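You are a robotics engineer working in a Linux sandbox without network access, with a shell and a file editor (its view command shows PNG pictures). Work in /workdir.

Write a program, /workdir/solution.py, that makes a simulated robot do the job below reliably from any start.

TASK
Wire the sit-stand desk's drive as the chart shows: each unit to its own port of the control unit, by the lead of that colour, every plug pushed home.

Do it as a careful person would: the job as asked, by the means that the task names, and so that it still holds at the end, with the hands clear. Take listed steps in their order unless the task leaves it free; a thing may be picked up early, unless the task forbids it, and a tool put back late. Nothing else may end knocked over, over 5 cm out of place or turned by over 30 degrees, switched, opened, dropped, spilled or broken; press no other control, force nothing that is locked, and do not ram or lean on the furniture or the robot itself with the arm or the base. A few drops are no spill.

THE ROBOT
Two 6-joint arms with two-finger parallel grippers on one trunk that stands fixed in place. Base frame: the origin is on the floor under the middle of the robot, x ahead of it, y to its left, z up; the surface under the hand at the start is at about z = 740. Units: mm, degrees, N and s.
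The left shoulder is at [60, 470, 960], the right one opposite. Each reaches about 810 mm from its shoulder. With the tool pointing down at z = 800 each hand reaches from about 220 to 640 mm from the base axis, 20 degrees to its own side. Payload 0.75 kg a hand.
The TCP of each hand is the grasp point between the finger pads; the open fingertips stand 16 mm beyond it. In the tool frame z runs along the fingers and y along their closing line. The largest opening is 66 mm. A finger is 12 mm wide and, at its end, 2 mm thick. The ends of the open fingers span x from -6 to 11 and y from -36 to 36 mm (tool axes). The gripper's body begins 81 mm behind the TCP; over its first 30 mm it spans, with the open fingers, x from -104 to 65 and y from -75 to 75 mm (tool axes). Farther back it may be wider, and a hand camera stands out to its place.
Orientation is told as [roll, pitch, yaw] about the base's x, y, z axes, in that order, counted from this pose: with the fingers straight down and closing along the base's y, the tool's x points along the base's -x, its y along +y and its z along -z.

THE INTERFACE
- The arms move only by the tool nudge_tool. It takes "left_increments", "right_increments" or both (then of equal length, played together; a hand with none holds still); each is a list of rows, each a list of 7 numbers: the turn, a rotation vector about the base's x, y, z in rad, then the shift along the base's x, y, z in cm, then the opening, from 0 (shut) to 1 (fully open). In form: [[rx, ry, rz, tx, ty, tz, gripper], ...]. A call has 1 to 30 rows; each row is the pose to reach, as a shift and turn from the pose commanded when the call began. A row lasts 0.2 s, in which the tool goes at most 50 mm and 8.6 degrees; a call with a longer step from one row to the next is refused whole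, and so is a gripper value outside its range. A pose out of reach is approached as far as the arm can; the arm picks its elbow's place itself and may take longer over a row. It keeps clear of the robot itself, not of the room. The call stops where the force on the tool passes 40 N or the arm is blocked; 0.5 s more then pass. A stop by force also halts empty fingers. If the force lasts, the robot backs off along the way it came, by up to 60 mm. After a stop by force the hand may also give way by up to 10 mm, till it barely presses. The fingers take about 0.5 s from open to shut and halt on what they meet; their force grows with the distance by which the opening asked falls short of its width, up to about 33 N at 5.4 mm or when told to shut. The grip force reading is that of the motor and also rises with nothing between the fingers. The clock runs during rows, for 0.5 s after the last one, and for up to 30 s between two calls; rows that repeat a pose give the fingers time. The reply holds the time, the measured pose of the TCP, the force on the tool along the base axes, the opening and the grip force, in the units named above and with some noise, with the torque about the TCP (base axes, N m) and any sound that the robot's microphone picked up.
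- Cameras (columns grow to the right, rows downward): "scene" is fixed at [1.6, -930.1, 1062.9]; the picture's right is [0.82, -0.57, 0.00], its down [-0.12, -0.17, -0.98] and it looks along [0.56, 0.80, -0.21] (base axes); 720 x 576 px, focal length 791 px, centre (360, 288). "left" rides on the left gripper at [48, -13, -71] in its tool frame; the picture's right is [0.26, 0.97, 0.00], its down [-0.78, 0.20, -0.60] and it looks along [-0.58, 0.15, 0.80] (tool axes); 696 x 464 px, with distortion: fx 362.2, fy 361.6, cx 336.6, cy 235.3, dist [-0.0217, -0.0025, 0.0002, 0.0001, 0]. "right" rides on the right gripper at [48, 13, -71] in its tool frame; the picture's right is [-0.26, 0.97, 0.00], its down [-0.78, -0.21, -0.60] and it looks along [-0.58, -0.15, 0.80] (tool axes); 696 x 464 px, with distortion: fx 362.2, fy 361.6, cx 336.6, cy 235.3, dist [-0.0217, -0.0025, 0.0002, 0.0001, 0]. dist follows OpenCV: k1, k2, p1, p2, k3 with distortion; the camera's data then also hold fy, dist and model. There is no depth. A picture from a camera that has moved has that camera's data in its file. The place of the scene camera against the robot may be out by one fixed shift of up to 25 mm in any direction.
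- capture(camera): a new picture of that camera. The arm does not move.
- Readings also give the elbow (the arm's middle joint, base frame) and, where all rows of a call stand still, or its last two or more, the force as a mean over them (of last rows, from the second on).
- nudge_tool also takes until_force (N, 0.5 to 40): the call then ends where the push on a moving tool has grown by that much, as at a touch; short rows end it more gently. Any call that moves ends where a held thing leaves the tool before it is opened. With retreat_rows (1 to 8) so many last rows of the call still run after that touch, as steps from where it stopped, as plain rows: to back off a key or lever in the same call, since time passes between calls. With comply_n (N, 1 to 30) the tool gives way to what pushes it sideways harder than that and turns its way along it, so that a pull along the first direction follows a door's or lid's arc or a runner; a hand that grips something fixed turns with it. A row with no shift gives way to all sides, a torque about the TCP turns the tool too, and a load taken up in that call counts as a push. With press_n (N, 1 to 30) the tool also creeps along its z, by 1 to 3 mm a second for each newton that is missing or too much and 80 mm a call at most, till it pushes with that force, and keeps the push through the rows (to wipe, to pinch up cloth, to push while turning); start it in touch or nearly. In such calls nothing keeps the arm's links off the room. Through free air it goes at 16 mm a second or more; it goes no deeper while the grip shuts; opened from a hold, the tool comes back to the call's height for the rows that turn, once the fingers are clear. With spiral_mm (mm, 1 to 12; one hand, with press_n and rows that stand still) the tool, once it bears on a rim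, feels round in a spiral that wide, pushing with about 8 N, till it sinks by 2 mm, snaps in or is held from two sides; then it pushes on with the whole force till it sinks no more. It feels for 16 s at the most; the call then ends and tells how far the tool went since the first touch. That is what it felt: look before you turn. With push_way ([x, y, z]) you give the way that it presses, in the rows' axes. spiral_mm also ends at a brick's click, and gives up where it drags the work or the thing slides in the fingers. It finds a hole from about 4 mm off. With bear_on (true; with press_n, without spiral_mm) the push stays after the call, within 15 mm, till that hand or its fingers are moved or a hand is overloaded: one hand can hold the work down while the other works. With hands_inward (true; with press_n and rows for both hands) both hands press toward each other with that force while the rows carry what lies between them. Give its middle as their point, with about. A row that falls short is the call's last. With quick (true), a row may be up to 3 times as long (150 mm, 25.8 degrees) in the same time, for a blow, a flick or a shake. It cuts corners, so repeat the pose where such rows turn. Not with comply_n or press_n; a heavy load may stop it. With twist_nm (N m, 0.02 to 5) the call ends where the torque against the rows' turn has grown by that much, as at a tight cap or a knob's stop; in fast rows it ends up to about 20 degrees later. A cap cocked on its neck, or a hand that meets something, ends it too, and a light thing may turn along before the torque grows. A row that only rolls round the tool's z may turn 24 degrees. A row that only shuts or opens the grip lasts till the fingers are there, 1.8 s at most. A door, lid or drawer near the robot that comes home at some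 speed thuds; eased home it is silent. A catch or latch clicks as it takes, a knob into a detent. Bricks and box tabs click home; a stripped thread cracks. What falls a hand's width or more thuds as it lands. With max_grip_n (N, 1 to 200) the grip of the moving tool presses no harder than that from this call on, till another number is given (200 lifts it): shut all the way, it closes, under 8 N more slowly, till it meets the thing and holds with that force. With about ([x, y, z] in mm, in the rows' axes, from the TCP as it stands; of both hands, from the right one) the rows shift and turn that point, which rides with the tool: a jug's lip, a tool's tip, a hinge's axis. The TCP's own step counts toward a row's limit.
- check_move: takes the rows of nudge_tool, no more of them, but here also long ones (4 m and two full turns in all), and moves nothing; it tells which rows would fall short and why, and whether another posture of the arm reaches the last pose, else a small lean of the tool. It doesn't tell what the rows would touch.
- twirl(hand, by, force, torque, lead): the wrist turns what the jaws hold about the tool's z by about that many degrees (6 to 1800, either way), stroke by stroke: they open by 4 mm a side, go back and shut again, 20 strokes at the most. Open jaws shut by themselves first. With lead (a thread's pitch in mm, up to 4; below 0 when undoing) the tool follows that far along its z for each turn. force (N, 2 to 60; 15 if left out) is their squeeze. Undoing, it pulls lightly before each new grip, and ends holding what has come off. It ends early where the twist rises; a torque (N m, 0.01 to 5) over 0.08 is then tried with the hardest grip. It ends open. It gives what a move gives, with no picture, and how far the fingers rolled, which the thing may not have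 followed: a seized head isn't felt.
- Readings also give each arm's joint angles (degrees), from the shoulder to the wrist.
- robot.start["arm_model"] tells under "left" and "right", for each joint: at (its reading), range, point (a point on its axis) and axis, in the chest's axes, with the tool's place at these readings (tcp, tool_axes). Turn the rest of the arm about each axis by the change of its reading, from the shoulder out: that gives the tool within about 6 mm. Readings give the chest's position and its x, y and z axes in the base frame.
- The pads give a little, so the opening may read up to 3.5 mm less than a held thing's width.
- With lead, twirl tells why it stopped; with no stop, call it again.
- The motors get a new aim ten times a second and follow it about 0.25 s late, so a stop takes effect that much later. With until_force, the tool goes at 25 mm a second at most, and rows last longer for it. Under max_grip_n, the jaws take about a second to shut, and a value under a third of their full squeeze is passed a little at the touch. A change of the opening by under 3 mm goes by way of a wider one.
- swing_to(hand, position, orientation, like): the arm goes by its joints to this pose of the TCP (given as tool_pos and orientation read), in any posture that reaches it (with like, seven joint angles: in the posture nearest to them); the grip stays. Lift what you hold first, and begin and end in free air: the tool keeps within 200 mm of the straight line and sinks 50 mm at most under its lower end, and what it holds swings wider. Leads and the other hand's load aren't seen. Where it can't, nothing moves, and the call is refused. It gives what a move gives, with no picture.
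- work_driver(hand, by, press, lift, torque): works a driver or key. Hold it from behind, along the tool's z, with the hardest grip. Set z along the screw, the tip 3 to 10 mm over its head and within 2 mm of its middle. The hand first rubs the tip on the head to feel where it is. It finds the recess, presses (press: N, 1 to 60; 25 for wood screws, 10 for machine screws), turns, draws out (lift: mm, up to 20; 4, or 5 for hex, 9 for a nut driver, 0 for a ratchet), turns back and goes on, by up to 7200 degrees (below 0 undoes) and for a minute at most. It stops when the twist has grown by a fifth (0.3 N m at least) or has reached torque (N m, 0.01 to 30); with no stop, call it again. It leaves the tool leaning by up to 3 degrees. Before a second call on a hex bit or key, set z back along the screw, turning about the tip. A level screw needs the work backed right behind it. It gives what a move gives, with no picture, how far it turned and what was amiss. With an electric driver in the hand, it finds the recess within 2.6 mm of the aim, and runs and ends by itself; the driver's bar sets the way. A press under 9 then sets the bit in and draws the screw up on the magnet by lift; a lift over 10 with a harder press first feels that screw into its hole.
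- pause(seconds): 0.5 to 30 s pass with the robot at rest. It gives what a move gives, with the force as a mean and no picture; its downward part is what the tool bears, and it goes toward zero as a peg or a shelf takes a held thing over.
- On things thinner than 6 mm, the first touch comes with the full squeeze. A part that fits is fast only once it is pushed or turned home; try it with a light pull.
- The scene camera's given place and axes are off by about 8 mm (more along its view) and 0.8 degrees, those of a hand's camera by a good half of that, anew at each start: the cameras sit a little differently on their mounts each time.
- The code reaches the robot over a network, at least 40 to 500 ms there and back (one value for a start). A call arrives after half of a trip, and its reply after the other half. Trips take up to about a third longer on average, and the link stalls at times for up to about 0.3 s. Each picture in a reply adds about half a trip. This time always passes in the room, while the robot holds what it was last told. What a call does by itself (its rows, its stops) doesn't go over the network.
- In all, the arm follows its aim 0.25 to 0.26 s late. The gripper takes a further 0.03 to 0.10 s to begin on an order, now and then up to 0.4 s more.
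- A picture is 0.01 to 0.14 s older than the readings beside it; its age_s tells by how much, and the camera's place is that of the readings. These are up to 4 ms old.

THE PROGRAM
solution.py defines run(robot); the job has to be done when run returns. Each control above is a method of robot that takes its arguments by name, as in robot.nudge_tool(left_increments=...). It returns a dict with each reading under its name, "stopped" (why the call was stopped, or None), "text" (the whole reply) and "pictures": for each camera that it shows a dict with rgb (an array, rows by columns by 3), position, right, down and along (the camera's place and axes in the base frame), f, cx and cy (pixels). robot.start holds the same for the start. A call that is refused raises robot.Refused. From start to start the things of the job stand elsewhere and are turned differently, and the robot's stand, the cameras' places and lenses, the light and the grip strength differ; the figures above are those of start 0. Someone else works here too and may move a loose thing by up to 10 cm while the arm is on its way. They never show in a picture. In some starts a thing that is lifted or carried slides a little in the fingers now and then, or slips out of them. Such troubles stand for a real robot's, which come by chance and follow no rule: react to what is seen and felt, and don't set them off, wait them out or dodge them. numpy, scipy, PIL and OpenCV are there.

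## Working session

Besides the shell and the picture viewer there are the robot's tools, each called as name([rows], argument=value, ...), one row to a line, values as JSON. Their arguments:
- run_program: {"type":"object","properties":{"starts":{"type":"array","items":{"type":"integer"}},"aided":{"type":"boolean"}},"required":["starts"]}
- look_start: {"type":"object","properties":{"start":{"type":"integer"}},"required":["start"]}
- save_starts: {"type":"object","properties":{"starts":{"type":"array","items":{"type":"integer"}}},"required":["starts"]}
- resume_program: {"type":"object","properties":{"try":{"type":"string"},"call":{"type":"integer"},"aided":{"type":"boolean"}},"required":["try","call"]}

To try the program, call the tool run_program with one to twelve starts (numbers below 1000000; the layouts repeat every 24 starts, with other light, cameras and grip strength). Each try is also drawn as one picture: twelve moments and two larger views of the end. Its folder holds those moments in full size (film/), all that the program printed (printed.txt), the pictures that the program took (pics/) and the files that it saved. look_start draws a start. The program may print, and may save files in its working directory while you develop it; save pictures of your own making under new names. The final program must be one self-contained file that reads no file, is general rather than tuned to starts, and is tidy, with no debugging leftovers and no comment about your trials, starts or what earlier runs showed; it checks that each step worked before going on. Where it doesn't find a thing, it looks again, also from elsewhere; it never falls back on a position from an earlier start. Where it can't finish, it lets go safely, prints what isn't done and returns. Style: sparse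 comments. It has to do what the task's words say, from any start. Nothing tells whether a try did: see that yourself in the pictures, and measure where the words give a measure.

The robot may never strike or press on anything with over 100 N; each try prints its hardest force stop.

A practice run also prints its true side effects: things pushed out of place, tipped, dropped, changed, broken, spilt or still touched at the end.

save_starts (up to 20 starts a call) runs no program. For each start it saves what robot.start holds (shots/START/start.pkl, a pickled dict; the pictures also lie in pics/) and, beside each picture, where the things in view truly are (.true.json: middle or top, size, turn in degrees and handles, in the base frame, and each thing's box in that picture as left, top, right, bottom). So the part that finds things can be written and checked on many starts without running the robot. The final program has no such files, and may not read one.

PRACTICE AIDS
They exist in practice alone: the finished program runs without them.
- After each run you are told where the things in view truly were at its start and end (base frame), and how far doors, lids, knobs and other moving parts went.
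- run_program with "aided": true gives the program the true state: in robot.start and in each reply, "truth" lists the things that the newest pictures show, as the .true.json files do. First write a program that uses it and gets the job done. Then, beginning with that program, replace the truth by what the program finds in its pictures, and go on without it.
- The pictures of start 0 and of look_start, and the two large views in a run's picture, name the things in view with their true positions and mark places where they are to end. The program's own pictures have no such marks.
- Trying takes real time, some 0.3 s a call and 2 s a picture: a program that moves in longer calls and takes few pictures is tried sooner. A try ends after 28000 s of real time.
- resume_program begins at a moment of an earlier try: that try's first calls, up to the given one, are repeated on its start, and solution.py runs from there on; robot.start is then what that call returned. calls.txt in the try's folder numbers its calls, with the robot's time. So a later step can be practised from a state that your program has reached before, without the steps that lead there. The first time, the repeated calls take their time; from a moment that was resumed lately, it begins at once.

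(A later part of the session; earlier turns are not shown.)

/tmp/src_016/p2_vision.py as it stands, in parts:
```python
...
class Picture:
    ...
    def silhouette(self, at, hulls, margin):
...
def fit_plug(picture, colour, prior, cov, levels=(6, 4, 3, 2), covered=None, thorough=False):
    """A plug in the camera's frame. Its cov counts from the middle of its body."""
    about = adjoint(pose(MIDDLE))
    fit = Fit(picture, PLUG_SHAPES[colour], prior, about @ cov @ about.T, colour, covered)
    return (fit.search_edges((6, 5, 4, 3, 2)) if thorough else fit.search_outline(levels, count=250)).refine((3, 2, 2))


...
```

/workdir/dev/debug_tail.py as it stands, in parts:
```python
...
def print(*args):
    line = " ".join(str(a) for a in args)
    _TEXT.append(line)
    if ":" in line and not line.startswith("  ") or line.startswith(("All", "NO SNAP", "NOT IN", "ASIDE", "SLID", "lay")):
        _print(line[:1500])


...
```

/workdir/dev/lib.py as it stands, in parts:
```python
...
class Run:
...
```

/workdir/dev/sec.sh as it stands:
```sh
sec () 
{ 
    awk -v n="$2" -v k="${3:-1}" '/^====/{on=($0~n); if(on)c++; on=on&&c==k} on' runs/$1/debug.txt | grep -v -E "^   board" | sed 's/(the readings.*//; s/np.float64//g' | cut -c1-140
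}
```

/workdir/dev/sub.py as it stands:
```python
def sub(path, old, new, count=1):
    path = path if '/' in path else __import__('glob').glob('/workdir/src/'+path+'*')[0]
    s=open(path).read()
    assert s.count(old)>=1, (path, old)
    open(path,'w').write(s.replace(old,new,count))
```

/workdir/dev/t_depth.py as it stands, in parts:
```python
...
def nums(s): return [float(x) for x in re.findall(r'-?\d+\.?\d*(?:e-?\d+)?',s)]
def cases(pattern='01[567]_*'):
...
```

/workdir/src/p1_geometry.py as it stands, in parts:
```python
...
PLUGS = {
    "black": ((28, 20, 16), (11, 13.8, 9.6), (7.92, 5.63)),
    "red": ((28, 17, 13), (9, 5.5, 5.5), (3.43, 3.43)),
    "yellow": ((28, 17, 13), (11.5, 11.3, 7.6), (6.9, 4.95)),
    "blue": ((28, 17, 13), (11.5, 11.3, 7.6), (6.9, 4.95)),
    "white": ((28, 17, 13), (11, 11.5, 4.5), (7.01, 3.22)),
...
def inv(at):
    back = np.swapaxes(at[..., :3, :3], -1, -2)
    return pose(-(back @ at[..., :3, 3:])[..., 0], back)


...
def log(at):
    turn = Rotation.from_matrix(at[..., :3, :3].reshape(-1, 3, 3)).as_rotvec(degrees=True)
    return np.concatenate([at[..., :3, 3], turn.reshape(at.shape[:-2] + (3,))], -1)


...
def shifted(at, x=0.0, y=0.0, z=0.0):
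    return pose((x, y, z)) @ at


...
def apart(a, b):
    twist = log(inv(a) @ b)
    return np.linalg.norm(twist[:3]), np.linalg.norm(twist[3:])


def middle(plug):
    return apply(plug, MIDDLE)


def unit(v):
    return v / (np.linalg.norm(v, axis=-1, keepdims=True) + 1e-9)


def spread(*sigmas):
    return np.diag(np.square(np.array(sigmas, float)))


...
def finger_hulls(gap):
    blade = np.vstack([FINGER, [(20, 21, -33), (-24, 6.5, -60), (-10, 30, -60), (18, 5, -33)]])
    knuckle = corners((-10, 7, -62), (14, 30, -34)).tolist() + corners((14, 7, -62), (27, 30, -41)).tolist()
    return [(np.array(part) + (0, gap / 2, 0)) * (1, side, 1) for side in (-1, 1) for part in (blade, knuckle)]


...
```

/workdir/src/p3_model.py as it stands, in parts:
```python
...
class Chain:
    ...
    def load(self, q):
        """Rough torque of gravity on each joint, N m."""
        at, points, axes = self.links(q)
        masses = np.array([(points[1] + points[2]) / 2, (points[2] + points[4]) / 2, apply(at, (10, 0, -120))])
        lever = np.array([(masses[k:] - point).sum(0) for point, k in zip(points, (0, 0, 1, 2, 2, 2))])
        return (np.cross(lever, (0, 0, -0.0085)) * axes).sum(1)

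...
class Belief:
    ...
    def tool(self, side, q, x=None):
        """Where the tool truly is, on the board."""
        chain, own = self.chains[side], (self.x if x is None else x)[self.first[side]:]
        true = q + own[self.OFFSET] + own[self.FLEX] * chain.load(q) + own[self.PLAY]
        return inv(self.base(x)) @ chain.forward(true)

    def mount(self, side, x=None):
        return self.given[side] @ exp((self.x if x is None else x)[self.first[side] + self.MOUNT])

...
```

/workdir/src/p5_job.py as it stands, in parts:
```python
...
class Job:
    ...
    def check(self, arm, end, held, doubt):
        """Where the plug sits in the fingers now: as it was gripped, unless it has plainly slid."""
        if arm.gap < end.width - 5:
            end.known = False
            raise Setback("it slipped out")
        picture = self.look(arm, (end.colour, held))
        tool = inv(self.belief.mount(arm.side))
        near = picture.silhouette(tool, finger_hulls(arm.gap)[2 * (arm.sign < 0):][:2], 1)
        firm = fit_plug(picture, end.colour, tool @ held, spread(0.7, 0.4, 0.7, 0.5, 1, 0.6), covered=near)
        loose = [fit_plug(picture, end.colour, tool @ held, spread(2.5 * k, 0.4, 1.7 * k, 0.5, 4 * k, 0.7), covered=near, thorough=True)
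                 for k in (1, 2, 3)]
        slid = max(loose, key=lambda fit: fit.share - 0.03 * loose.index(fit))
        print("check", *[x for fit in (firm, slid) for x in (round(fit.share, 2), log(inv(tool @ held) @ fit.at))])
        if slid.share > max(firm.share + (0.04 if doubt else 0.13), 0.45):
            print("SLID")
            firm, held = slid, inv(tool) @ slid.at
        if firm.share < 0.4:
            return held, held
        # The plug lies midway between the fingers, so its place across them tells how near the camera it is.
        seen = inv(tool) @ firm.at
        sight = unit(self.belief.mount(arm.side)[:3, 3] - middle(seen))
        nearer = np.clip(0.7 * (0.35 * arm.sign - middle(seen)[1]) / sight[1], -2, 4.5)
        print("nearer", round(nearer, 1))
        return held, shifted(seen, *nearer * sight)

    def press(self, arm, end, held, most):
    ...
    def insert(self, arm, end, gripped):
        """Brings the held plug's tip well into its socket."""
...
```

```bash
cd /workdir && cat > dev/t_firm.py <<'E'
exec(open('/workdir/dev/t_depth.py').read().split("if __name__")[0])
runs={}
out=[]
for c in cases(sys.argv[1]):
    if c['colour']!='black': continue
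    r=runs.setdefault(c['run'],Run(c['run']))
    row=[]
    for n in (c['pic']-1,c['pic']):
        pic,p=r.pic(n); tool=inv(p['mount']); held=p['held'][1]; sign=1 if p['side']=='left' else -1
        near=pic.silhouette(tool,finger_hulls(p['gap'])[2*(sign<0):][:2],1)
        for th in (False,True):
            f=fit_plug(pic,'black',tool@held,spread(.7,.4,.7,.5,1,.6),covered=near,thorough=th)
            seen=inv(tool)@f.at; sight=unit(p['mount'][:3,3]-middle(seen))
            row+=[f.share,0.7*(0.35*sign-middle(seen)[1])/sight[1]]
    print(c['run'][4:],c['end'][:6],c['side'][0],c['lean'],'S' if c['slid'] else '-','NOTIN' if c['notin'] else '',np.array(row)[[0,4,2,6]],np.array(row)[[1,5,3,7]].round(1),[round(s,1) for s in c['stall']][-2:],flush=True)
E
timeout 550 python3 dev/t_firm.py '018_*'
```

```text
start13 M1 r 15 -  [0.67 0.61 0.61 0.57] [0.5 0.8 0.5 0.4] [np.float64(-7.1), np.float64(-4.4)]
start13 M2 r 15 -  [0.5  0.43 0.61 0.43] [0.3 0.3 0.3 0.6] [np.float64(-7.4), np.float64(-4.3)]
start13 left c l 9 -  [0.8  0.77 0.76 0.78] [-0.1  0.1 -0.   0.1] [np.float64(-7.1), np.float64(-4.6)]
start13 right  r 9 S  [0.53 0.53 0.55 0.47] [ 0.1  0.3 -0.1  0.1] [np.float64(-6.4), np.float64(-4.2)]
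start15 M1 l 25 S NOTIN [0.44 0.58 0.64 0.64] [-1.5  3.2  1.6  0.4] [np.float64(-13.2), np.float64(-13.0)]
start15 M1 l 25 S  [0.6  0.63 0.74 0.73] [3.5 3.5 0.5 0.5] [np.float64(-5.9), np.float64(-4.6)]
start15 M2 r 15 -  [0.57 0.55 0.55 0.51] [-0.2  0.4 -0.4 -0. ] [np.float64(-5.5), np.float64(-4.3)]
start15 left c l 12 -  [0.77 0.71 0.63 0.71] [ 0.4  0.6 -0.3  0.5] [np.float64(-4.8), np.float64(-2.8)]
start15 right  r 12 -  [0.67 0.64 0.68 0.64] [-0.1  0.  -0.1  0. ] [np.float64(-6.5), np.float64(-5.4)]
start2 M1 l 25 S  [0.53 0.59 0.65 0.67] [-1.8  2.1  1.5  1. ] [np.float64(-6.9), np.float64(-5.4)]
start2 M2 r 20 -  [0.6  0.69 0.62 0.7 ] [0.8 1.2 0.8 1.2] [np.float64(-7.0), np.float64(-4.4)]
start2 left c l 9 -  [0.81 0.73 0.81 0.73] [-0.1 -0.  -0.1 -0. ] [np.float64(-5.4), np.float64(-4.6)]
start2 right  r 9 -  [0.65 0.66 0.65 0.66] [-0.7 -0.7 -0.7 -0.7] [np.float64(-5.9), np.float64(-3.4)]
start21 M1 r 30 -  [0.45 0.36 0.61 0.67] [-1.4  0.9  3.1  3.4] [np.float64(-7.2), np.float64(-3.3)]
start21 M2 r 15 -  [0.65 0.65 0.65 0.65] [1.4 1.8 1.3 1.8] [np.float64(-7.6), np.float64(-4.6)]
start21 left c l 15 -  [0.65 0.62 0.65 0.6 ] [-0.9 -0.7 -1.  -0.9] [np.float64(-8.1), np.float64(-2.9)]
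start21 right  r 12 -  [0.68 0.62 0.65 0.61] [0.4 0.5 0.5 0.3] [np.float64(-4.9), np.float64(-4.5)]
start22 M1 l 15 -  [0.75 0.6  0.74 0.73] [0.9 0.5 0.9 1.4] [np.float64(-5.2), np.float64(-4.0)]
start22 M2 r 20 S NOTIN [0.46 0.74 0.38 0.6 ] [ 2.5 -0.8  2.  -0.1] [np.float64(-9.4), np.float64(-9.1)]
start22 M2 r 20 S NOTIN [0.78 0.73 0.76 0.7 ] [-0.8 -0.8 -0.6 -0.5] [np.float64(-9.1), np.float64(-8.8)]
start22 M2 r 20 S NOTIN [0.76 0.7  0.76 0.61] [-0.8 -0.7 -0.7 -0. ] [np.float64(-9.3), np.float64(-9.0)]
start22 M2 r 20 -  [0.76 0.75 0.75 0.74] [0.4 1.  0.3 0.9] [np.float64(-5.2), np.float64(-4.1)]
start22 left c l 9 -  [0.84 0.75 0.84 0.74] [0.8 0.8 0.7 0.8] [np.float64(-5.9), np.float64(-3.9)]
start22 right  r 9 -  [0.85 0.84 0.86 0.84] [-1.2 -1.3 -1.2 -1.3] [np.float64(-7.6), np.float64(-3.8)]
start23 M1 l 25 -  [0.58 0.55 0.59 0.63] [-0.7 -0.6  2.3  2.5] [np.float64(-4.1), np.float64(-2.1)]
start23 M2 r 15 -  [0.62 0.57 0.61 0.55] [0.8 1.4 0.7 1.3] [np.float64(-5.6), np.float64(-4.2)]
start23 left c l 12 -  [0.69 0.63 0.68 0.63] [0.3 0.3 0.3 0.2] [np.float64(-4.4), np.float64(-3.6)]
start23 right  r 15 -  [0.62 0.61 0.62 0.62] [-0.4 -0.4 -0.4 -0.5] [np.float64(-6.4), np.float64(-4.6)]
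start6 M2 r 15 -  [0.68 0.72 0.67 0.7 ] [1.  1.5 0.9 1.3] [np.float64(-6.0), np.float64(-4.6)]
start6 M1 l 15 S  [0.51 0.69 0.59 0.7 ] [-0.4  1.4  1.4  1.4] [np.float64(-5.2), np.float64(-4.1)]
start6 left c l 9 -  [0.67 0.63 0.68 0.63] [0.6 0.8 0.6 0.7] [np.float64(-4.7), np.float64(-4.1)]
start6 right  r 9 -  [0.75 0.64 0.74 0.7 ] [ 0.3  0.6 -3.  -2.9] [np.float64(-8.5), np.float64(-4.4)]
start7 M1 r 30 - NOTIN [0.6  0.63 0.61 0.66] [-2.9  5.6 -1.6 -0.1] [np.float64(-12.6), np.float64(-6.8)]
start7 M1 r 30 S NOTIN [0.73 0.67 0.67 0.7 ] [ 1.1  4.7 -2.7 -2.3] [np.float64(-7.4), np.float64(-7.2)]
start7 M1 r 30 S NOTIN [0.55 0.58 0.64 0.69] [ 4.7  4.9 -2.7 -1.7] [np.float64(-13.0), np.float64(-12.8)]
start7 M1 r 30 S NOTIN [0.58 0.54 0.68 0.66] [ 4.5  4.1 -2.3 -0.5] [np.float64(-8.5), np.float64(-6.8)]
start7 M1 r 30 S  [0.59 0.52 0.64 0.67] [ 4.3  3.2 -1.5 -1. ] [np.float64(-4.8), np.float64(-2.6)]
start7 M2 r 15 - NOTIN [0.68 0.51 0.74 0.67] [-1.   2.1 -1.6 -1.5] [np.float64(-9.7), np.float64(-9.4)]
start7 M2 r 15 S  [0.7  0.58 0.74 0.75] [-1.1  5.9 -1.2 -1.9] [np.float64(-5.2), np.float64(-3.6)]
start7 left c l 9 -  [0.77 0.72 0.77 0.42] [0.3 0.3 0.3 0.2] [np.float64(-5.8), np.float64(-4.4)]
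start7 right  r 9 -  [0.75 0.74 0.67 0.72] [ 1.2  0.9 -3.5  0.8] [np.float64(-5.4), np.float64(-4.6)]
```

```bash
cd /workdir && . dev/sec.sh; cat runs/018_start7/printed.txt | tr '\n' '|'; echo; sec 018_start7 USB 1 | head -50; echo; cat runs/018_start6/printed.txt| tr '\n' '|'; echo;  sec 018_start6 SENSE 1 | tail -22; grep -l "force" runs/018_*/debug.txt; grep -h "!!" runs/018_*/debug.txt | grep -v snap | cut -c1-220
```

```text
NOT IN|SLID|NOT IN|NOT IN|lay [-100.    60.     6.8]|M1: it won't go in|SLID|NOT IN|SLID|NOT IN|SLID|SLID|USB: it isn't properly in the socket|USB: the fingers missed it|SLID|SLID|SLID|All twelve plugs are home.|
==== USB white right 9 True False [-12.26   0.    11.45]
   [pic 50] call 416 right
follow 0.7 [-3.25  0.04  1.38  1.65 -1.25  0.29]
gap 15.8 offset [ 0.99  0.53  0.94  0.1  -0.   -0.18]
   [pic 51] call 426 right
check 0.44 [ 0.63 -0.04  1.38 -0.12 -0.48 -0.32] 0.51 [  1.07  -0.06   2.37  -0.07 -11.22  -0.3 ]
nearer -2.0
   [pic 52] call 431 right
check 0.5 [ 0.63 -0.05  1.43 -0.06 -0.69 -0.24] 0.56 [  1.14  -0.05   2.3   -0.08 -11.21  -0.39]
nearer -2.0
-8 [-18.85  -0.43   0.29   0.09   0.21   0.09] [-12.6 -10.5   1.6]
-5 [-15.94  -0.58  -0.23  -0.     0.2    0.08] [-11.  -11.8   2.2]
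-2 [-12.77   1.26   0.96   0.08  -0.1    0.19] [-11.  -11.8   2.6]
push 0.0 [-10.66   1.     0.04  -0.02  -0.09   0.08] [-12.  -11.1   1.6]
push 0.0 [-7.95  0.77  0.04 -0.01 -0.11  0.07] [-12.  -11.4   2.8]
push 0.0 [-6.13  0.26  0.13 -0.03 -0.11  0.07] [-12.3 -11.7   1.9]
push 0.0 [-5.89  1.32 -0.43 -0.22  0.09  0.15] [-10.9  -9.2   2.9]
push 3.5 [-5.8   1.56 -0.65 -0.12  0.19  0.26] [-14.4  -6.6   0.7]
push 7.0 [-5.64  1.6  -0.62 -0.22  0.38  0.15] [-23.4 -11.8   1.3]
push 10.5 [-5.54  1.78 -0.91 -0.12  0.38 -0.04] [-17.9  -0.7   1.2]
   [pic 53] call 447 right
seat USB False [0.16 0.28 0.35 0.31] 0.14 63 [-4.61  0.27 -0.39  0.15 -0.47 -2.24]
USB: it isn't properly in the socket

SLID|SLID|lay [-100.   150.     5.3]|SENSE: out of reach|SLID|SLID|SLID|SLID|All twelve plugs are home.|
==== SENSE yellow left 20 True False [-15.15   0.    12.56]
   [pic 32] call 228 left
follow 0.75 [ 0.66  0.26  0.07 -1.37 -0.42 -0.23]
gap 16.0 offset [-0.07  0.64  0.58  0.07 -0.06  0.17]
   [pic 33] call 238 left
check 0.45 [-0.55  0.05 -0.71 -0.1   0.41  0.77] 0.66 [ -4.31   0.3    0.46  -0.07 -16.61   0.49]
SLID
nearer -0.8
lay [-100.   150.     5.3]
SENSE: out of reach
   [pic 34] call 248 left
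found 3.2 [-101.37  152.87    3.4 ] [1.05 2.84 0.72]
runs/018_start23/debug.txt
   !! 350 531.6 ['stopped in row 3 (right hand): the force on the tool passed its limit at 40 N (the readings are from after the stop); the commanded pose is now the measured one']
```

```bash
cd /workdir && cat > dev/t_slid2.py <<'E'
exec(open('/workdir/dev/t_depth.py').read().split("if __name__")[0])
A=list(cases('01[5678]_*'))
print(len(A),sum(c['notin'] for c in A))
for c in A:
    k=c['chk']
    if abs(k[12])>5 or (k[7]-k[0]>0.06 and not c['last']):
        print(c['run'][2:],c['end'][:6],c['colour'],c['side'][0],c['lean'],c['pic'],'firm %.2f gain %.2f'%(k[0],k[7]-k[0]),k[[8,10,12]],'LAST' if c['last'] else 'slid' if c['slid'] else '-','NOTIN' if c['notin'] else '',c['P'][-1,1].round(1),c['P'][-1,0])
E
python3 dev/t_slid2.py
```

```text
375 35
5_start1 M2 black r 15 50 firm 0.42 gain 0.10 [-0.33  0.5  -1.03] -  -4.1 7.0
5_start3 bump s yellow l 30 45 firm 0.61 gain 0.06 [-1.44  2.42  0.62] -  -2.3 7.0
5_start3 charge white r 15 71 firm 0.61 gain 0.08 [-1.91  1.66  2.33] -  -3.9 7.0
5_start3 keypad blue r 12 77 firm 0.75 gain 0.07 [-1.27  1.66 -1.84] -  -3.0 7.0
5_start4 KEYS blue r 15 10 firm 0.65 gain 0.10 [-1.2   1.18 -0.8 ] -  -3.1 7.0
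5_start4 SENSE yellow l 30 22 firm 0.46 gain 0.12 [-0.72  0.39 -1.18] -  -1.8 7.0
5_start4 DC red l 15 28 firm 0.72 gain 0.07 [-0.93  0.83 -1.74] -  -2.1 7.0
5_start4 power  red l 12 48 firm 0.63 gain 0.09 [-2.19  0.77 -1.13] -  -3.0 7.0
5_start4 charge white r 15 67 firm 0.48 gain 0.10 [-1.04  2.91 -0.95] -  -3.3 7.0
5_start5 bump s yellow l 15 44 firm 0.69 gain 0.06 [-1.79  0.16 -0.95] -  -2.7 7.0
5_start5 power  red l 15 51 firm 0.74 gain 0.09 [-0.71  1.42  1.63] -  -2.2 7.0
5_start5 KEYS blue r 15 63 firm 0.73 gain 0.09 [-1.39  2.09 -0.5 ] -  -2.8 7.0
5_start8 bump s yellow l 35 36 firm 0.65 gain 0.12 [-0.34  0.18  0.14] slid NOTIN -11.3 7.0
5_start9 right  black r 9 33 firm 0.65 gain 0.09 [-0.92  2.86 -0.12] -  -3.3 7.0
5_start9 charge white r 15 41 firm 0.63 gain 0.10 [-1.34  2.69 -1.19] -  -3.6 7.0
5_start9 M1 black r 25 55 firm 0.66 gain 0.08 [-1.95  1.23 -0.47] - NOTIN -9.0 7.0
5_start9 SENSE yellow l 45 64 firm 0.60 gain 0.10 [-4.29  1.7  -0.22] - NOTIN -8.9 7.0
6_start1 KEYS blue r 15 10 firm 0.61 gain 0.07 [-1.23  1.06 -0.47] -  -2.7 10.5
6_start1 SENSE yellow l 35 34 firm 0.53 gain 0.23 [-1.73  0.74 -7.83] LAST  -3.1 10.5
6_start1 USB white r 15 40 firm 0.51 gain 0.09 [-1.5   2.59 -0.31] -  -4.7 10.5
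6_start1 left c black l 9 65 firm 0.70 gain 0.08 [-0.33  2.2  -3.93] -  -0.2 10.5
6_start1 charge white r 15 81 firm 0.53 gain 0.08 [-0.9   2.05 -0.38] -  -1.1 10.5
6_start10 DC red l 25 12 firm 0.77 gain 0.07 [-1.46  1.16 -0.47] -  2.3 10.5
6_start10 M2 black r 15 36 firm 0.55 gain 0.12 [-1.77  1.24 -2.42] -  -2.2 10.5
6_start10 SENSE yellow l 45 42 firm 0.66 gain 0.07 [-2.92  1.08 -0.39] -  -2.2 10.5
6_start10 power  red l 15 60 firm 0.81 gain 0.08 [-1.08  1.68 -4.13] -  1.2 10.5
6_start10 bump s yellow l 15 82 firm 0.74 gain 0.07 [-0.47  1.31 -0.69] - NOTIN -11.2 7.0
6_start10 charge white r 15 91 firm 0.49 gain 0.11 [ 1.03  1.33 -2.4 ] -  0.4 10.5
6_start11 USB white r 15 58 firm 0.58 gain 0.08 [-1.91  2.28  0.06] -  -4.5 10.5
6_start11 keypad blue r 9 76 firm 0.68 gain 0.07 [-0.96  1.96 -1.45] -  -3.0 10.5
6_start11 charge white r 15 100 firm 0.50 gain 0.12 [-3.02  2.54  1.44] -  -3.4 10.5
6_start12 KEYS blue r 20 15 firm 0.45 gain 0.33 [ -3.2    0.57 -18.04] LAST  -4.2 10.5
6_start12 SENSE yellow l 20 41 firm 0.62 gain 0.06 [-0.61 -0.15 -0.87] -  -2.6 10.5
6_start12 power  red l 15 59 firm 0.57 gain 0.10 [-1.66  0.48 -1.17] -  -2.6 10.5
6_start12 keypad blue r 15 65 firm 0.68 gain 0.07 [-1.07  1.28 -1.51] -  -2.9 10.5
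6_start8 charge white r 15 83 firm 0.62 gain 0.06 [-2.85  1.12  0.7 ] -  -0.5 10.5
6_start9 SENSE yellow l 45 36 firm 0.55 gain 0.13 [-4.37  1.03 -0.6 ] -  -1.3 10.5
6_start9 power  red l 15 54 firm 0.69 gain 0.09 [-0.71  1.24 -2.37] -  -1.9 10.5
7_start13 power  red l 15 55 firm 0.41 gain 0.13 [ 1.35 -4.07  3.8 ] slid NOTIN -14.9 7.0
7_start13 power  red l 15 59 firm 0.74 gain 0.07 [ 0.82 -0.64 -1.61] slid  0.2 10.5
7_start13 bump s yellow l 15 92 firm 0.29 gain 0.16 [-5.76  4.64 -0.17] - NOTIN -11.6 7.0
7_start13 bump s yellow l 15 94 firm 0.28 gain 0.30 [ 9.89 -1.38 25.76] LAST  4.1 10.5
7_start13 bump s yellow l 15 118 firm 0.33 gain 0.18 [ 9.87 -1.24 26.09] LAST  -5.6 0.0
7_start14 M2 black r 15 22 firm 0.72 gain 0.07 [-1.25  1.09  0.14] -  -2.8 10.5
7_start14 SENSE yellow r 15 41 firm 0.70 gain 0.12 [-0.58  1.31  2.39] -  -2.7 10.5
7_start14 charge white r 15 85 firm 0.56 gain 0.11 [-2.31  2.31 -1.27] -  0.7 10.5
7_start15 bump s yellow l 15 81 firm 0.74 gain 0.08 [-0.98  2.   -0.59] -  -3.3 10.5
7_start15 charge white r 15 87 firm 0.52 gain 0.13 [-0.05  1.56 -4.05] -  0.2 10.5
7_start16 power  red l 15 52 firm 0.36 gain 0.11 [ 1.12 -0.78  0.72] slid NOTIN -7.3 7.0
7_start16 charge white r 15 82 firm 0.50 gain 0.12 [-2.31  1.85  0.16] -  0.1 10.5
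7_start17 KEYS blue r 15 20 firm 0.73 gain 0.07 [-1.2   2.13 -1.55] -  -2.6 10.5
7_start17 M1 black r 25 28 firm 0.49 gain 0.10 [ 0.51 -0.24 -0.37] slid  -2.8 10.5
7_start17 keypad blue r 9 65 firm 0.73 gain 0.09 [-1.18  1.37  0.22] -  -2.7 10.5
7_start17 bump s yellow l 15 82 firm 0.74 gain 0.06 [-0.94  1.1  -1.17] -  -3.8 10.5
7_start18 M1 black r 15 29 firm 0.57 gain 0.12 [-1.3   0.91 -0.49] -  1.4 10.5
7_start18 bump s yellow l 30 80 firm 0.49 gain 0.07 [-1.5   1.83  3.19] - NOTIN -9.4 7.0
7_start19 SENSE yellow r 40 41 firm 0.74 gain 0.12 [-0.95  0.28  0.2 ] slid  0.3 10.5
7_start19 power  red l 15 57 firm 0.72 gain 0.06 [-1.13  0.97 -1.55] -  -2.2 10.5
7_start20 KEYS blue r 15 21 firm 0.75 gain 0.06 [-1.75  2.33 -1.5 ] -  -2.8 10.5
7_start20 M2 black r 15 33 firm 0.72 gain 0.08 [-0.71  1.74 -0.17] -  -2.3 10.5
7_start20 SENSE yellow r 35 39 firm 0.68 gain 0.11 [-3.09  1.75 -0.19] - NOTIN -10.6 7.0
7_start20 SENSE yellow r 35 43 firm 0.65 gain 0.09 [-2.62  1.59  0.05] -  -1.5 10.5
8_start13 M1 black r 15 24 firm 0.56 gain 0.07 [-0.93  0.73 -1.8 ] -  -3.5 10.5
8_start13 M2 black r 15 30 firm 0.47 gain 0.11 [-0.67  0.8  -2.45] -  -3.0 10.5
8_start13 USB white r 9 42 firm 0.58 gain 0.08 [-0.39  0.32  0.52] slid  -0.2 10.5
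8_start13 charge white r 15 81 firm 0.48 gain 0.10 [-2.48  2.13  0.12] -  -3.4 10.5
8_start15 DC red l 15 10 firm 0.75 gain 0.06 [-1.7   0.74 -1.34] -  -4.3 10.5
8_start15 M1 black l 25 24 firm 0.59 gain 0.09 [ 0.49 -0.22 -0.21] slid NOTIN -12.9 7.0
8_start15 SENSE yellow l 40 38 firm 0.61 gain 0.09 [-2.12  1.06 -0.18] -  -3.2 10.5
8_start15 USB white r 30 44 firm 0.67 gain -0.02 [-3.9   0.99  5.03] -  -0.1 10.5
8_start2 M1 black l 25 21 firm 0.58 gain 0.10 [ 0.23 -0.13 -0.03] slid  -4.8 10.5
8_start2 SENSE yellow l 40 33 firm 0.66 gain 0.08 [-2.34  1.06 -0.94] -  -3.8 10.5
8_start2 power  red l 15 53 firm 0.76 gain 0.07 [-1.83  1.44  0.83] -  -0.2 10.5
8_start21 left c black l 15 66 firm 0.62 gain 0.12 [-1.16  0.98 -4.6 ] -  -2.2 10.5
8_start21 charge white r 15 83 firm 0.52 gain 0.12 [-2.62  2.28  1.44] -  0.0 10.5
8_start22 DC red l 15 20 firm 0.76 gain 0.08 [-1.13  0.77 -1.43] -  1.2 10.5
8_start22 power  red l 15 58 firm 0.71 gain 0.12 [-1.85  0.01  3.92] -  0.2 7.0
8_start23 M1 black l 25 17 firm 0.56 gain 0.09 [-3.11  0.95  0.88] -  -1.7 10.5
8_start23 DC red l 25 25 firm 0.63 gain 0.07 [-2.16  1.21 -0.07] -  -3.0 10.5
8_start23 SENSE yellow l 40 38 firm 0.68 gain 0.08 [-2.79  0.87 -0.97] -  -2.5 10.5
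8_start23 USB white r 20 44 firm 0.54 gain 0.07 [-2.04  1.79 -0.24] -  -4.1 10.5
8_start23 power  red l 15 58 firm 0.72 gain 0.11 [-1.91  1.58 -1.19] -  0.7 10.5
8_start23 charge white r 15 86 firm 0.48 gain 0.07 [-1.51  1.34  0.5 ] -  0.0 10.5
8_start6 DC red l 15 10 firm 0.68 gain 0.09 [-0.61  1.62 -1.74] -  0.5 10.5
8_start6 USB white r 15 44 firm 0.64 gain 0.07 [-1.23  2.2   1.49] -  -0.7 10.5
8_start7 M1 black r 30 22 firm 0.64 gain 0.08 [-0.55  1.27  0.18] - NOTIN -6.7 10.5
8_start7 M1 black r 30 30 firm 0.48 gain 0.09 [ 0.98 -0.07 -5.46] slid NOTIN -6.5 10.5
8_start7 M2 black r 15 38 firm 0.59 gain 0.13 [-0.73  1.02 -1.31] - NOTIN -9.3 7.0
8_start7 USB white r 9 52 firm 0.50 gain 0.06 [  1.14   2.3  -11.21] -  -5.5 10.5
8_start7 charge white r 15 94 firm 0.59 gain 0.08 [-1.36  1.96  0.39] -  0.7 10.5
```

```bash
cd /workdir && for d in runs/01[4-8]_*; do awk -v d=$d '/^found/{ if ($2>12) print d, prev, "|", $0} /^(====|lay|ASIDE|[A-Za-z0-9 ]+:)/{prev=$0}' $d/debug.txt; done | cut -c6-150 | head -50; ls shots | head -30 | tr '\n' ' '; python3 - <<'E'
import json,glob
f=sorted(glob.glob('/workdir/shots/3/pics/*.true.json'))
for g in f[:3]:
    d=json.load(open(g)); print(g, [ (t.get('name')) for t in (d if isinstance(d,list) else d.get('things',d))])
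E
```

```text
014_start8 ==== DC red right 20 True [-15.15   0.    12.56] | found 13.5 [-88.83 110.75   3.78] [ 4.24  4.79 25.62]
014_start8 ==== charge pad white right 12 True [-13.04   0.    11.81] | found 66.4 [ -24.3  -247.23    5.57] [  8.04  -0.48 -36.63]
014_start8 ==== M2 black right 15 True [-13.83   0.    10.63] | found 16.2 [-151.    -61.27    8.96] [24.62 -0.88  0.92]
014_start9 ==== keypad blue right 9 True [-12.26   0.    11.45] | found 42.3 [ -49.55 -133.02    5.5 ] [-0.23 -0.81 86.25]
015_start1 ==== SENSE yellow left 35 True [-19.12   0.    13.04] | found 87.9 [-103.78  175.34    3.88] [ -1.02   2.9  -60.99]
015_start1 ==== power supply red left 15 True [-13.83   0.    12.13] | found 112.4 [-92.33 247.59   4.7 ] [-4.92 -0.38 53.26]
015_start1 ==== M2 black right 15 True [-13.83   0.    10.63] | found 21.6 [ -63.67 -102.89    4.02] [-0.53 -0.59 -8.12]
015_start1 ==== right column black right 9 True [-12.26   0.     9.95] | found 110.3 [-123.21 -240.53    5.13] [  3.66  -1.03 -60.53]
015_start3 ==== left column black left 15 True [-13.83   0.    10.63] | found 75.1 [-125.73  224.32    4.81] [-6.33 -0.24 50.28]
015_start3 ==== USB white right 15 True [-13.83   0.    12.13] | found 100.3 [-101.75 -224.93    5.2 ] [  2.07  -0.63 -43.73]
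015_start4 ==== M1 black left 15 True [-13.83   0.    10.63] | found 113.0 [-89.22 213.47   4.59] [-4.76  0.66 32.41]
015_start4 ==== USB white right 15 True [-13.83   0.    12.13] | found 98.0 [ -94.45 -235.44    5.5 ] [  3.17  -1.66 -47.96]
015_start4 ==== charge pad white right 15 True [-13.83   0.    12.13] | found 96.2 [-103.67 -285.95    4.5 ] [ 1.76  1.56 -0.39]
015_start5 ==== left column black left 9 True [-12.26   0.     9.95] | found 90.6 [-53.6  186.35   5.12] [-7.59 -0.3  44.01]
015_start5 ==== bump sensor yellow left 15 True [-13.83   0.    12.13] | found 25.6 [-124.07  400.29    4.28] [-0.73  1.46 21.21]
015_start5 ==== KEYS blue right 15 True [-13.83   0.    12.13] | found 30.1 [ -24.1  -221.94    4.6 ] [ 3.55 -0.38  4.12]
015_start5 ==== right column black right 9 True [-12.26   0.     9.95] | found 78.7 [-126.87 -244.13    4.14] [  4.33   1.94 -61.47]
015_start8 ==== SENSE yellow right 25 True [-16.48   0.    12.86] | found 126.5 [-90.69 216.34   4.86] [-5.92  0.16 31.62]
015_start8 ==== right column black right 9 True [-12.26   0.     9.95] | found 82.4 [  -9.48 -255.96    4.82] [  9.34  -0.17 -49.25]
015_start9 ==== M2 black right 15 True [-13.83   0.    10.63] | found 15.1 [-63.23  -7.6    5.09] [-3.1  -1.4  -3.36]
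015_start9 ==== right column black right 9 True [-12.26   0.     9.95] | found 96.5 [ -73.89 -246.45    4.36] [  2.45   1.36 -45.31]
015_start9 ==== SENSE again | found 116.8 [-79.36 204.1    4.68] [-5.1  -0.03 23.44]
015_start9 ==== bump sensor yellow left 15 True [-13.83   0.    12.13] | found 131.7 [-93.83 254.19   4.94] [ -1.35  -0.47 -27.51]
015_start9 ==== left column black left 12 True [-13.04   0.    10.31] | found 112.1 [ -64.97 -148.82    4.33] [-1.62  4.94 99.29]
016_start11 ASIDE USB | found 30.2 [-36.72 -95.08   5.18] [ 0.53 -0.9  -8.68]
016_start11 lay [-100.  -165.     5.3] | found 19.3 [-157.73  -92.78    4.16] [-0.16  0.53 -2.74]
016_start9 ==== M2 black right 15 True False [-13.83   0.    10.63] | found 14.0 [-62.22  -7.14   5.03] [-3.3  -1.26 -3.43]
017_start14 ==== M2 black right 15 True False [-13.83   0.    10.63] | found 16.1 [ -98.93 -109.36    4.13] [-0.7   2.33 -7.5 ]
017_start15 lay [-100.  -150.     5.3] | found 24.3 [-103.44 -126.49    3.81] [ 0.62  2.72 -2.08]
017_start16 ==== KEYS blue right 15 True False [-13.83   0.    12.13] | found 110.3 [-38.1   39.67   6.38] [-1.58  0.16 -4.02]
017_start18 ==== right column black right 15 True False [-13.83   0.    10.63] | found 68.1 [-73.9  250.77   3.59] [-3.07  3.31 47.18]
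017_start20  | found 14.7 [-153.47  -12.59    4.52] [  1.04  -0.11 -22.08]
017_start20 ASIDE USB | found 37.5 [-37.23 -99.34   5.5 ] [-0.11 -1.81  2.4 ]
017_start20 ==== right column black right 12 True False [-13.04   0.    10.31] | found 30.3 [-86.92 186.57   4.51] [-0.93 -0.48 19.52]
017_start20 lay [-100.   100.     5.3] | found 13.0 [-90.96  95.08   3.81] [ 1.17  3.9  15.92]
018_start23  | found 18.7 [ -97.48 -109.15    4.62] [-3.17 -0.86 -6.08]
018_start23 ==== DC red left 25 True False [-16.48   0.    12.86] | found 22.8 [-44.39 -35.96   5.74] [-1.9  -0.67  2.99]
018_start6 ==== M1 black left 15 True False [-13.83   0.    10.63] | found 24.5 [-124.86  157.77    4.41] [  3.96   0.45 -33.83]
018_start6 ==== SENSE yellow left 30 True False [-17.8    0.    13.02] | found 53.7 [ -93.17 -124.2     4.43] [-1.51  1.64 18.25]
018_start7 ==== right column black right 9 True False [-12.26   0.     9.95] | found 52.4 [-68.35 243.22   3.95] [ 0.05  3.26 41.35]
0 1 10 11 12 13 14 15 16 17 18 19 2 20 21 22 23 3 4 5 6 7 8 9 /workdir/shots/3/pics/000_left.true.json ['motor lead', 'motor lead plug', 'motor lead plug', 'red lead', 'red lead plug', 'red lead plug', 'yellow lead', 'yellow lead plug', 'yellow lead plug', 'motor lead', 'motor lead plug', 'motor lead plug', 'blue lead', 'blue lead plug', 'blue lead plug', 'white lead']
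/workdir/shots/3/pics/000_right.true.json ['motor lead', 'motor lead plug', 'motor lead plug', 'red lead', 'red lead plug', 'red lead plug', 'yellow lead', 'yellow lead plug', 'yellow lead plug', 'motor lead', 'motor lead plug', 'motor lead plug', 'blue lead', 'blue lead plug', 'blue lead plug', 'white lead']
/workdir/shots/3/pics/000_scene.true.json ['motor lead', 'motor lead plug', 'motor lead plug', 'red lead', 'red lead plug', 'red lead plug', 'yellow lead', 'yellow lead plug', 'yellow lead plug', 'motor lead', 'motor lead plug', 'motor lead plug', 'blue lead', 'blue lead plug', 'blue lead plug', 'white lead']
```

```bash
cd /workdir && python3 - <<'E'
import json,glob
for i in range(24):
    d=json.load(open(f'/workdir/shots/{i}/pics/000_scene.true.json'))
    T=d if isinstance(d,list) else d.get('things',d)
    k=[k for k in T[1] if k in('middle','top')][0]
    print(i,[(t['name'][6:],round(t.get('middle',t.get('top'))[1])) for t in T if t['name'].startswith('motor')])
E
```

```text
Traceback (most recent call last):
  File "<stdin>", line 5, in <module>
IndexError: list index out of range
```

```bash
cd /workdir && python3 - <<'E'
import json,glob
d=json.load(open(f'/workdir/shots/0/pics/000_scene.true.json'))
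T=d if isinstance(d,list) else d.get('things',d)
print(T[1])
key=[k for k in T[1] if 'mid' in k or 'cent' in k or 'pos' in k][0]
for i in range(24):
    d=json.load(open(f'/workdir/shots/{i}/pics/000_scene.true.json'))
    T=d if isinstance(d,list) else d.get('things',d)
    print(i,[(t['name'][6:],round(t[key][1])) for t in T if t['name'].startswith('motor')])
E
```

```text
{'name': 'motor lead plug', 'centre': [467.0, 323.0, 748.0], 'size': [20.0, 16.0, 49.0], 'yaw': -86.0, 'tilt': 90, 'foot_top_z': [740.0, 756.0], 'box': [135, 309, 165, 322]}
0 [('lead', 120), ('lead plug', 323), ('lead plug', -67), ('lead', -345), ('lead plug', -551), ('lead plug', -161)]
1 [('lead', 188), ('lead plug', 400), ('lead plug', 15), ('lead', -330), ('lead plug', -519), ('lead plug', -130)]
2 [('lead', 188), ('lead plug', 400), ('lead plug', 14), ('lead', -197), ('lead plug', -421), ('lead plug', -47)]
3 [('lead', 68), ('lead plug', 233), ('lead plug', -148), ('lead', -380), ('lead plug', -597), ('lead plug', -215)]
4 [('lead', 246), ('lead plug', 425), ('lead plug', 38), ('lead', -226), ('lead plug', -437), ('lead plug', -50)]
5 [('lead', 195), ('lead plug', 374), ('lead plug', -12), ('lead', -291), ('lead plug', -479), ('lead plug', -89)]
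6 [('lead', 203), ('lead plug', 406), ('lead plug', 17), ('lead', -222), ('lead plug', -445), ('lead plug', -70)]
7 [('lead', 149), ('lead plug', 344), ('lead plug', -46), ('lead', -331), ('lead plug', -505), ('lead plug', -119)]
8 [('lead', 85), ('lead plug', 264), ('lead plug', -122), ('lead', -385), ('lead plug', -562), ('lead plug', -179)]
9 [('lead', 166), ('lead plug', 367), ('lead plug', -23), ('lead', -357), ('lead plug', -537), ('lead plug', -152)]
10 [('lead', 204), ('lead plug', 370), ('lead plug', -11), ('lead', -312), ('lead plug', -497), ('lead plug', -109)]
11 [('lead', 165), ('lead plug', 369), ('lead plug', -20), ('lead', -276), ('lead plug', -487), ('lead plug', -103)]
12 [('lead', 264), ('lead plug', 467), ('lead plug', 78), ('lead', -191), ('lead plug', -410), ('lead plug', -31)]
13 [('lead', 105), ('lead plug', 311), ('lead plug', -77), ('lead', -338), ('lead plug', -536), ('lead plug', -146)]
14 [('lead', 67), ('lead plug', 227), ('lead plug', -152), ('lead', -442), ('lead plug', -648), ('lead plug', -260)]
15 [('lead', 248), ('lead plug', 429), ('lead plug', 41), ('lead', -263), ('lead plug', -460), ('lead plug', -69)]
16 [('lead', 122), ('lead plug', 266), ('lead plug', -124), ('lead', -384), ('lead plug', -603), ('lead plug', -224)]
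17 [('lead', 112), ('lead plug', 285), ('lead plug', -99), ('lead', -370), ('lead plug', -565), ('lead plug', -175)]
18 [('lead', 78), ('lead plug', 280), ('lead plug', -110), ('lead', -351), ('lead plug', -543), ('lead plug', -153)]
19 [('lead', 9), ('lead plug', 233), ('lead plug', -145), ('lead', -419), ('lead plug', -601), ('lead plug', -213)]
20 [('lead', 91), ('lead plug', 303), ('lead plug', -82), ('lead', -371), ('lead plug', -558), ('lead plug', -169)]
21 [('lead', 172), ('lead plug', 335), ('lead plug', -47), ('lead', -322), ('lead plug', -492), ('lead plug', -108)]
22 [('lead', 320), ('lead plug', 525), ('lead plug', 135), ('lead', -206), ('lead plug', -394), ('lead plug', -7)]
23 [('lead', 261), ('lead plug', 447), ('lead plug', 58), ('lead', -252), ('lead plug', -441), ('lead plug', -51)]
```

```bash
cd /workdir && cp -r src /tmp/src_018 && cat dev/sub.py && python3 - <<'E'
import sys; sys.path.insert(0,'/workdir/dev')
from sub import sub
sub('p5', '''        firm = fit_plug(picture, end.colour, tool @ held, spread(0.7, 0.4, 0.7, 0.5, 1, 0.6), covered=near)
        loose = [fit_plug(picture, end.colour, tool @ held, spread(2.5 * k, 0.4, 1.7 * k, 0.5, 4 * k, 0.7), covered=near, thorough=True)
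                 for k in (1, 2, 3)]
        slid = max(loose, key=lambda fit: fit.share - 0.03 * loose.index(fit))
        print("check", *[x for fit in (firm, slid) for x in (round(fit.share, 2), log(inv(tool @ held) @ fit.at))])
        if slid.share > max(firm.share + (0.04 if doubt else 0.13), 0.45):
            print("SLID")
            firm, held = slid, inv(tool) @ slid.at
        if firm.share < 0.4:
            return held, held
        # The plug lies midway between the fingers, so its place across them tells how near the camera it is.
        seen = inv(tool) @ firm.at
        sight = unit(self.belief.mount(arm.side)[:3, 3] - middle(seen))
        nearer = np.clip(0.7 * (0.35 * arm.sign - middle(seen)[1]) / sight[1], -2, 4.5)
        print("nearer", round(nearer, 1))
        return held, shifted(seen, *nearer * sight)
''', '''
        def fitted(cov, thorough=True):
            return fit_plug(picture, end.colour, tool @ held, cov, covered=near, thorough=thorough)

        def nearer(fit):
            """The plug lies midway between the fingers, so its place across them tells how near the camera it is."""
            place = middle(mount @ fit.at)
            sight = unit(mount[:3, 3] - place)
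            return sight * np.clip(0.7 * (0.35 * arm.sign - place[1]) / sight[1], -2, 4.5)

        firm = max((fitted(spread(0.7, 0.4, 0.7, 0.5, 1, 0.6), thorough) for thorough in (False, True)),
                   key=lambda fit: fit.share - 0.03 * np.linalg.norm(nearer(fit)))
        loose = [fitted(spread(2.5 * k, 0.4, 1.7 * k, 0.5, 4 * k, 0.7)) for k in (1, 2, 3)]
        slid = max(loose, key=lambda fit: fit.share - 0.03 * loose.index(fit))
        print("check", *[x for fit in (firm, slid) for x in (round(fit.share, 2), log(inv(tool @ held) @ fit.at))])
        if slid.share > max(firm.share + (0.03 if doubt or apart(firm.at, slid.at)[1] > 7 else 0.13), 0.45):
            print("SLID")
            firm, held = slid, mount @ slid.at
        if firm.share < 0.4:
            return held, held
        print("nearer", round(-np.sign(nearer(firm)[2]) * np.linalg.norm(nearer(firm)), 1))
        return held, shifted(mount @ firm.at, *nearer(firm))
''')
sub('p5','''        tool = inv(self.belief.mount(arm.side))
        near = picture.silhouette(tool, finger_hulls''','''        mount = self.belief.mount(arm.side)
        tool = inv(mount)
        near = picture.silhouette(tool, finger_hulls''')
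E
cat > dev/t_chk2.py <<'E'
exec(open('/workdir/dev/t_depth.py').read().split("if __name__")[0])
import io,contextlib,types
runs={}
for c in list(cases(sys.argv[1]))[int(sys.argv[2])::2]:
    r=runs.setdefault(c['run'],Run(c['run']))
    row=[]
    for n in (c['pic']-1,c['pic']):
        pic,p=r.pic(n)
        job=types.SimpleNamespace(look=lambda *a:pic,belief=types.SimpleNamespace(mount=lambda s:p['mount']))
        arm=types.SimpleNamespace(gap=p['gap'],side=p['side'],sign=1 if p['side']=='left' else -1)
        end=types.SimpleNamespace(colour=c['colour'],width=PLUGS[c['colour']][0][1])
        b=io.StringIO()
        with contextlib.redirect_stdout(b): h,s=Job.check(job,arm,end,p['held'][1],False)
        t=b.getvalue(); k=nums(t.split('\n')[0])
        row.append('%s %.2f %.2f p%5.1f n%5s'%('S' if 'SLID' in t else '-',k[0],k[7],k[12],t.split('nearer')[-1].strip() if 'nearer' in t else 'x'))
    print(c['run'][4:],c['end'][:6],c['side'][0],c['lean'],'S' if c['slid'] else '-','NOTIN' if c['notin'] else '','|',*row,flush=True)
E
(timeout 560 python3 dev/t_chk2.py '018_*' 0 > /tmp/a0.txt & timeout 560 python3 dev/t_chk2.py '018_*' 1 > /tmp/a1.txt; wait); cat /tmp/a0.txt /tmp/a1.txt | wc -l; cat /tmp/a0.txt /tmp/a1.txt | grep -E " S |NOTIN| x" | sort
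```

```text
def sub(path, old, new, count=1):
    path = path if '/' in path else __import__('glob').glob('/workdir/src/'+path+'*')[0]
    s=open(path).read()
    assert s.count(old)>=1, (path, old)
    open(path,'w').write(s.replace(old,new,count))
107
start13 DC r 25 S  | - 0.69 0.69 p  0.2 n  0.6 - 0.65 0.64 p  0.2 n  0.6
start13 DC r 25 S NOTIN | - 0.55 0.65 p -2.0 n  0.6 - 0.59 0.61 p  0.4 n  0.4
start13 USB r 9 S  | - 0.58 0.55 p  1.2 n  0.2 - 0.59 0.66 p  0.6 n -1.5
start13 right  r 9 S  | S 0.52 0.66 p -4.2 n -0.1 S 0.52 0.68 p -4.4 n -0.1
start15 M1 l 25 S  | - 0.76 0.76 p  0.4 n  0.5 - 0.75 0.70 p -0.1 n  0.5
start15 M1 l 25 S NOTIN | - 0.65 0.68 p -1.1 n  1.5 - 0.66 0.67 p -0.3 n  0.4
start2 M1 l 25 S  | - 0.66 0.69 p -0.4 n  1.5 - 0.67 0.72 p -0.3 n  1.0
start2 bump s l 15 S  | S 0.64 0.84 p -4.4 n -0.0 - 0.81 0.81 p  0.0 n  0.4
start21 SENSE l 45 S  | S 0.54 0.75 p -0.0 n -2.0 - 0.78 0.73 p -0.2 n -2.0
start21 charge r 15 -  | - 0.49 0.48 p  7.3 n  0.2 S 0.52 0.68 p  1.7 n -2.0
start22 M2 r 20 S NOTIN | - 0.76 0.85 p -6.3 n -0.8 - 0.71 0.67 p -1.1 n -0.7
start22 M2 r 20 S NOTIN | - 0.78 0.75 p -0.8 n -0.7 - 0.73 0.70 p -1.1 n -0.8
start22 M2 r 20 S NOTIN | S 0.47 0.68 p-12.3 n -0.6 - 0.75 0.68 p -1.1 n -0.8
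start22 USB r 35 S  | - 0.57 0.63 p -0.3 n  1.5 - 0.73 0.71 p  0.3 n -1.7
start6 M1 l 15 S  | - 0.56 0.67 p -1.6 n  1.4 - 0.69 0.67 p -0.3 n  1.4
start6 SENSE l 30 S  | S 0.49 0.67 p  1.4 n  1.1 - 0.63 0.60 p  0.1 n  1.7
start6 bump s l 15 S  | - 0.69 0.69 p -1.0 n  1.7 S 0.57 0.75 p -4.7 n  1.1
start6 charge r 15 S  | S 0.52 0.68 p -4.4 n -1.2 - 0.51 0.62 p -5.7 n  0.5
start6 power  l 12 S  | - 0.64 0.74 p -1.3 n  1.0 - 0.77 0.75 p -0.1 n  0.4
start7 M1 r 30 - NOTIN | - 0.64 0.71 p  0.7 n -0.2 - 0.65 0.72 p  0.2 n  0.7
start7 M1 r 30 S  | - 0.65 0.58 p -0.9 n -1.5 - 0.67 0.65 p -0.7 n -1.0
start7 M1 r 30 S NOTIN | - 0.64 0.67 p  0.2 n -2.0 - 0.69 0.70 p -0.1 n -1.7
start7 M1 r 30 S NOTIN | - 0.70 0.62 p -1.8 n -2.0 - 0.70 0.58 p -2.6 n -2.0
start7 M1 r 30 S NOTIN | S 0.61 0.76 p  0.4 n -1.7 - 0.64 0.62 p -1.2 n -0.5
start7 M2 r 15 - NOTIN | - 0.74 0.76 p -1.3 n -1.5 - 0.68 0.73 p -1.3 n -1.5
start7 M2 r 15 S  | - 0.74 0.76 p -1.4 n -1.2 - 0.74 0.72 p -0.2 n -1.8
start7 USB r 40 S  | S 0.60 0.80 p  4.6 n -1.4 - 0.81 0.80 p -0.0 n -1.5
start7 USB r 9 -  | - 0.50 0.52 p-11.2 n -2.0 S 0.50 0.56 p-11.2 n -2.0
start7 bump s l 15 S  | S 0.52 0.71 p  3.4 n  0.8 - 0.73 0.73 p -0.3 n  1.0
start7 keypad r 15 S  | S 0.58 0.76 p  4.3 n  0.5 - 0.76 0.76 p  0.3 n  0.8
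```

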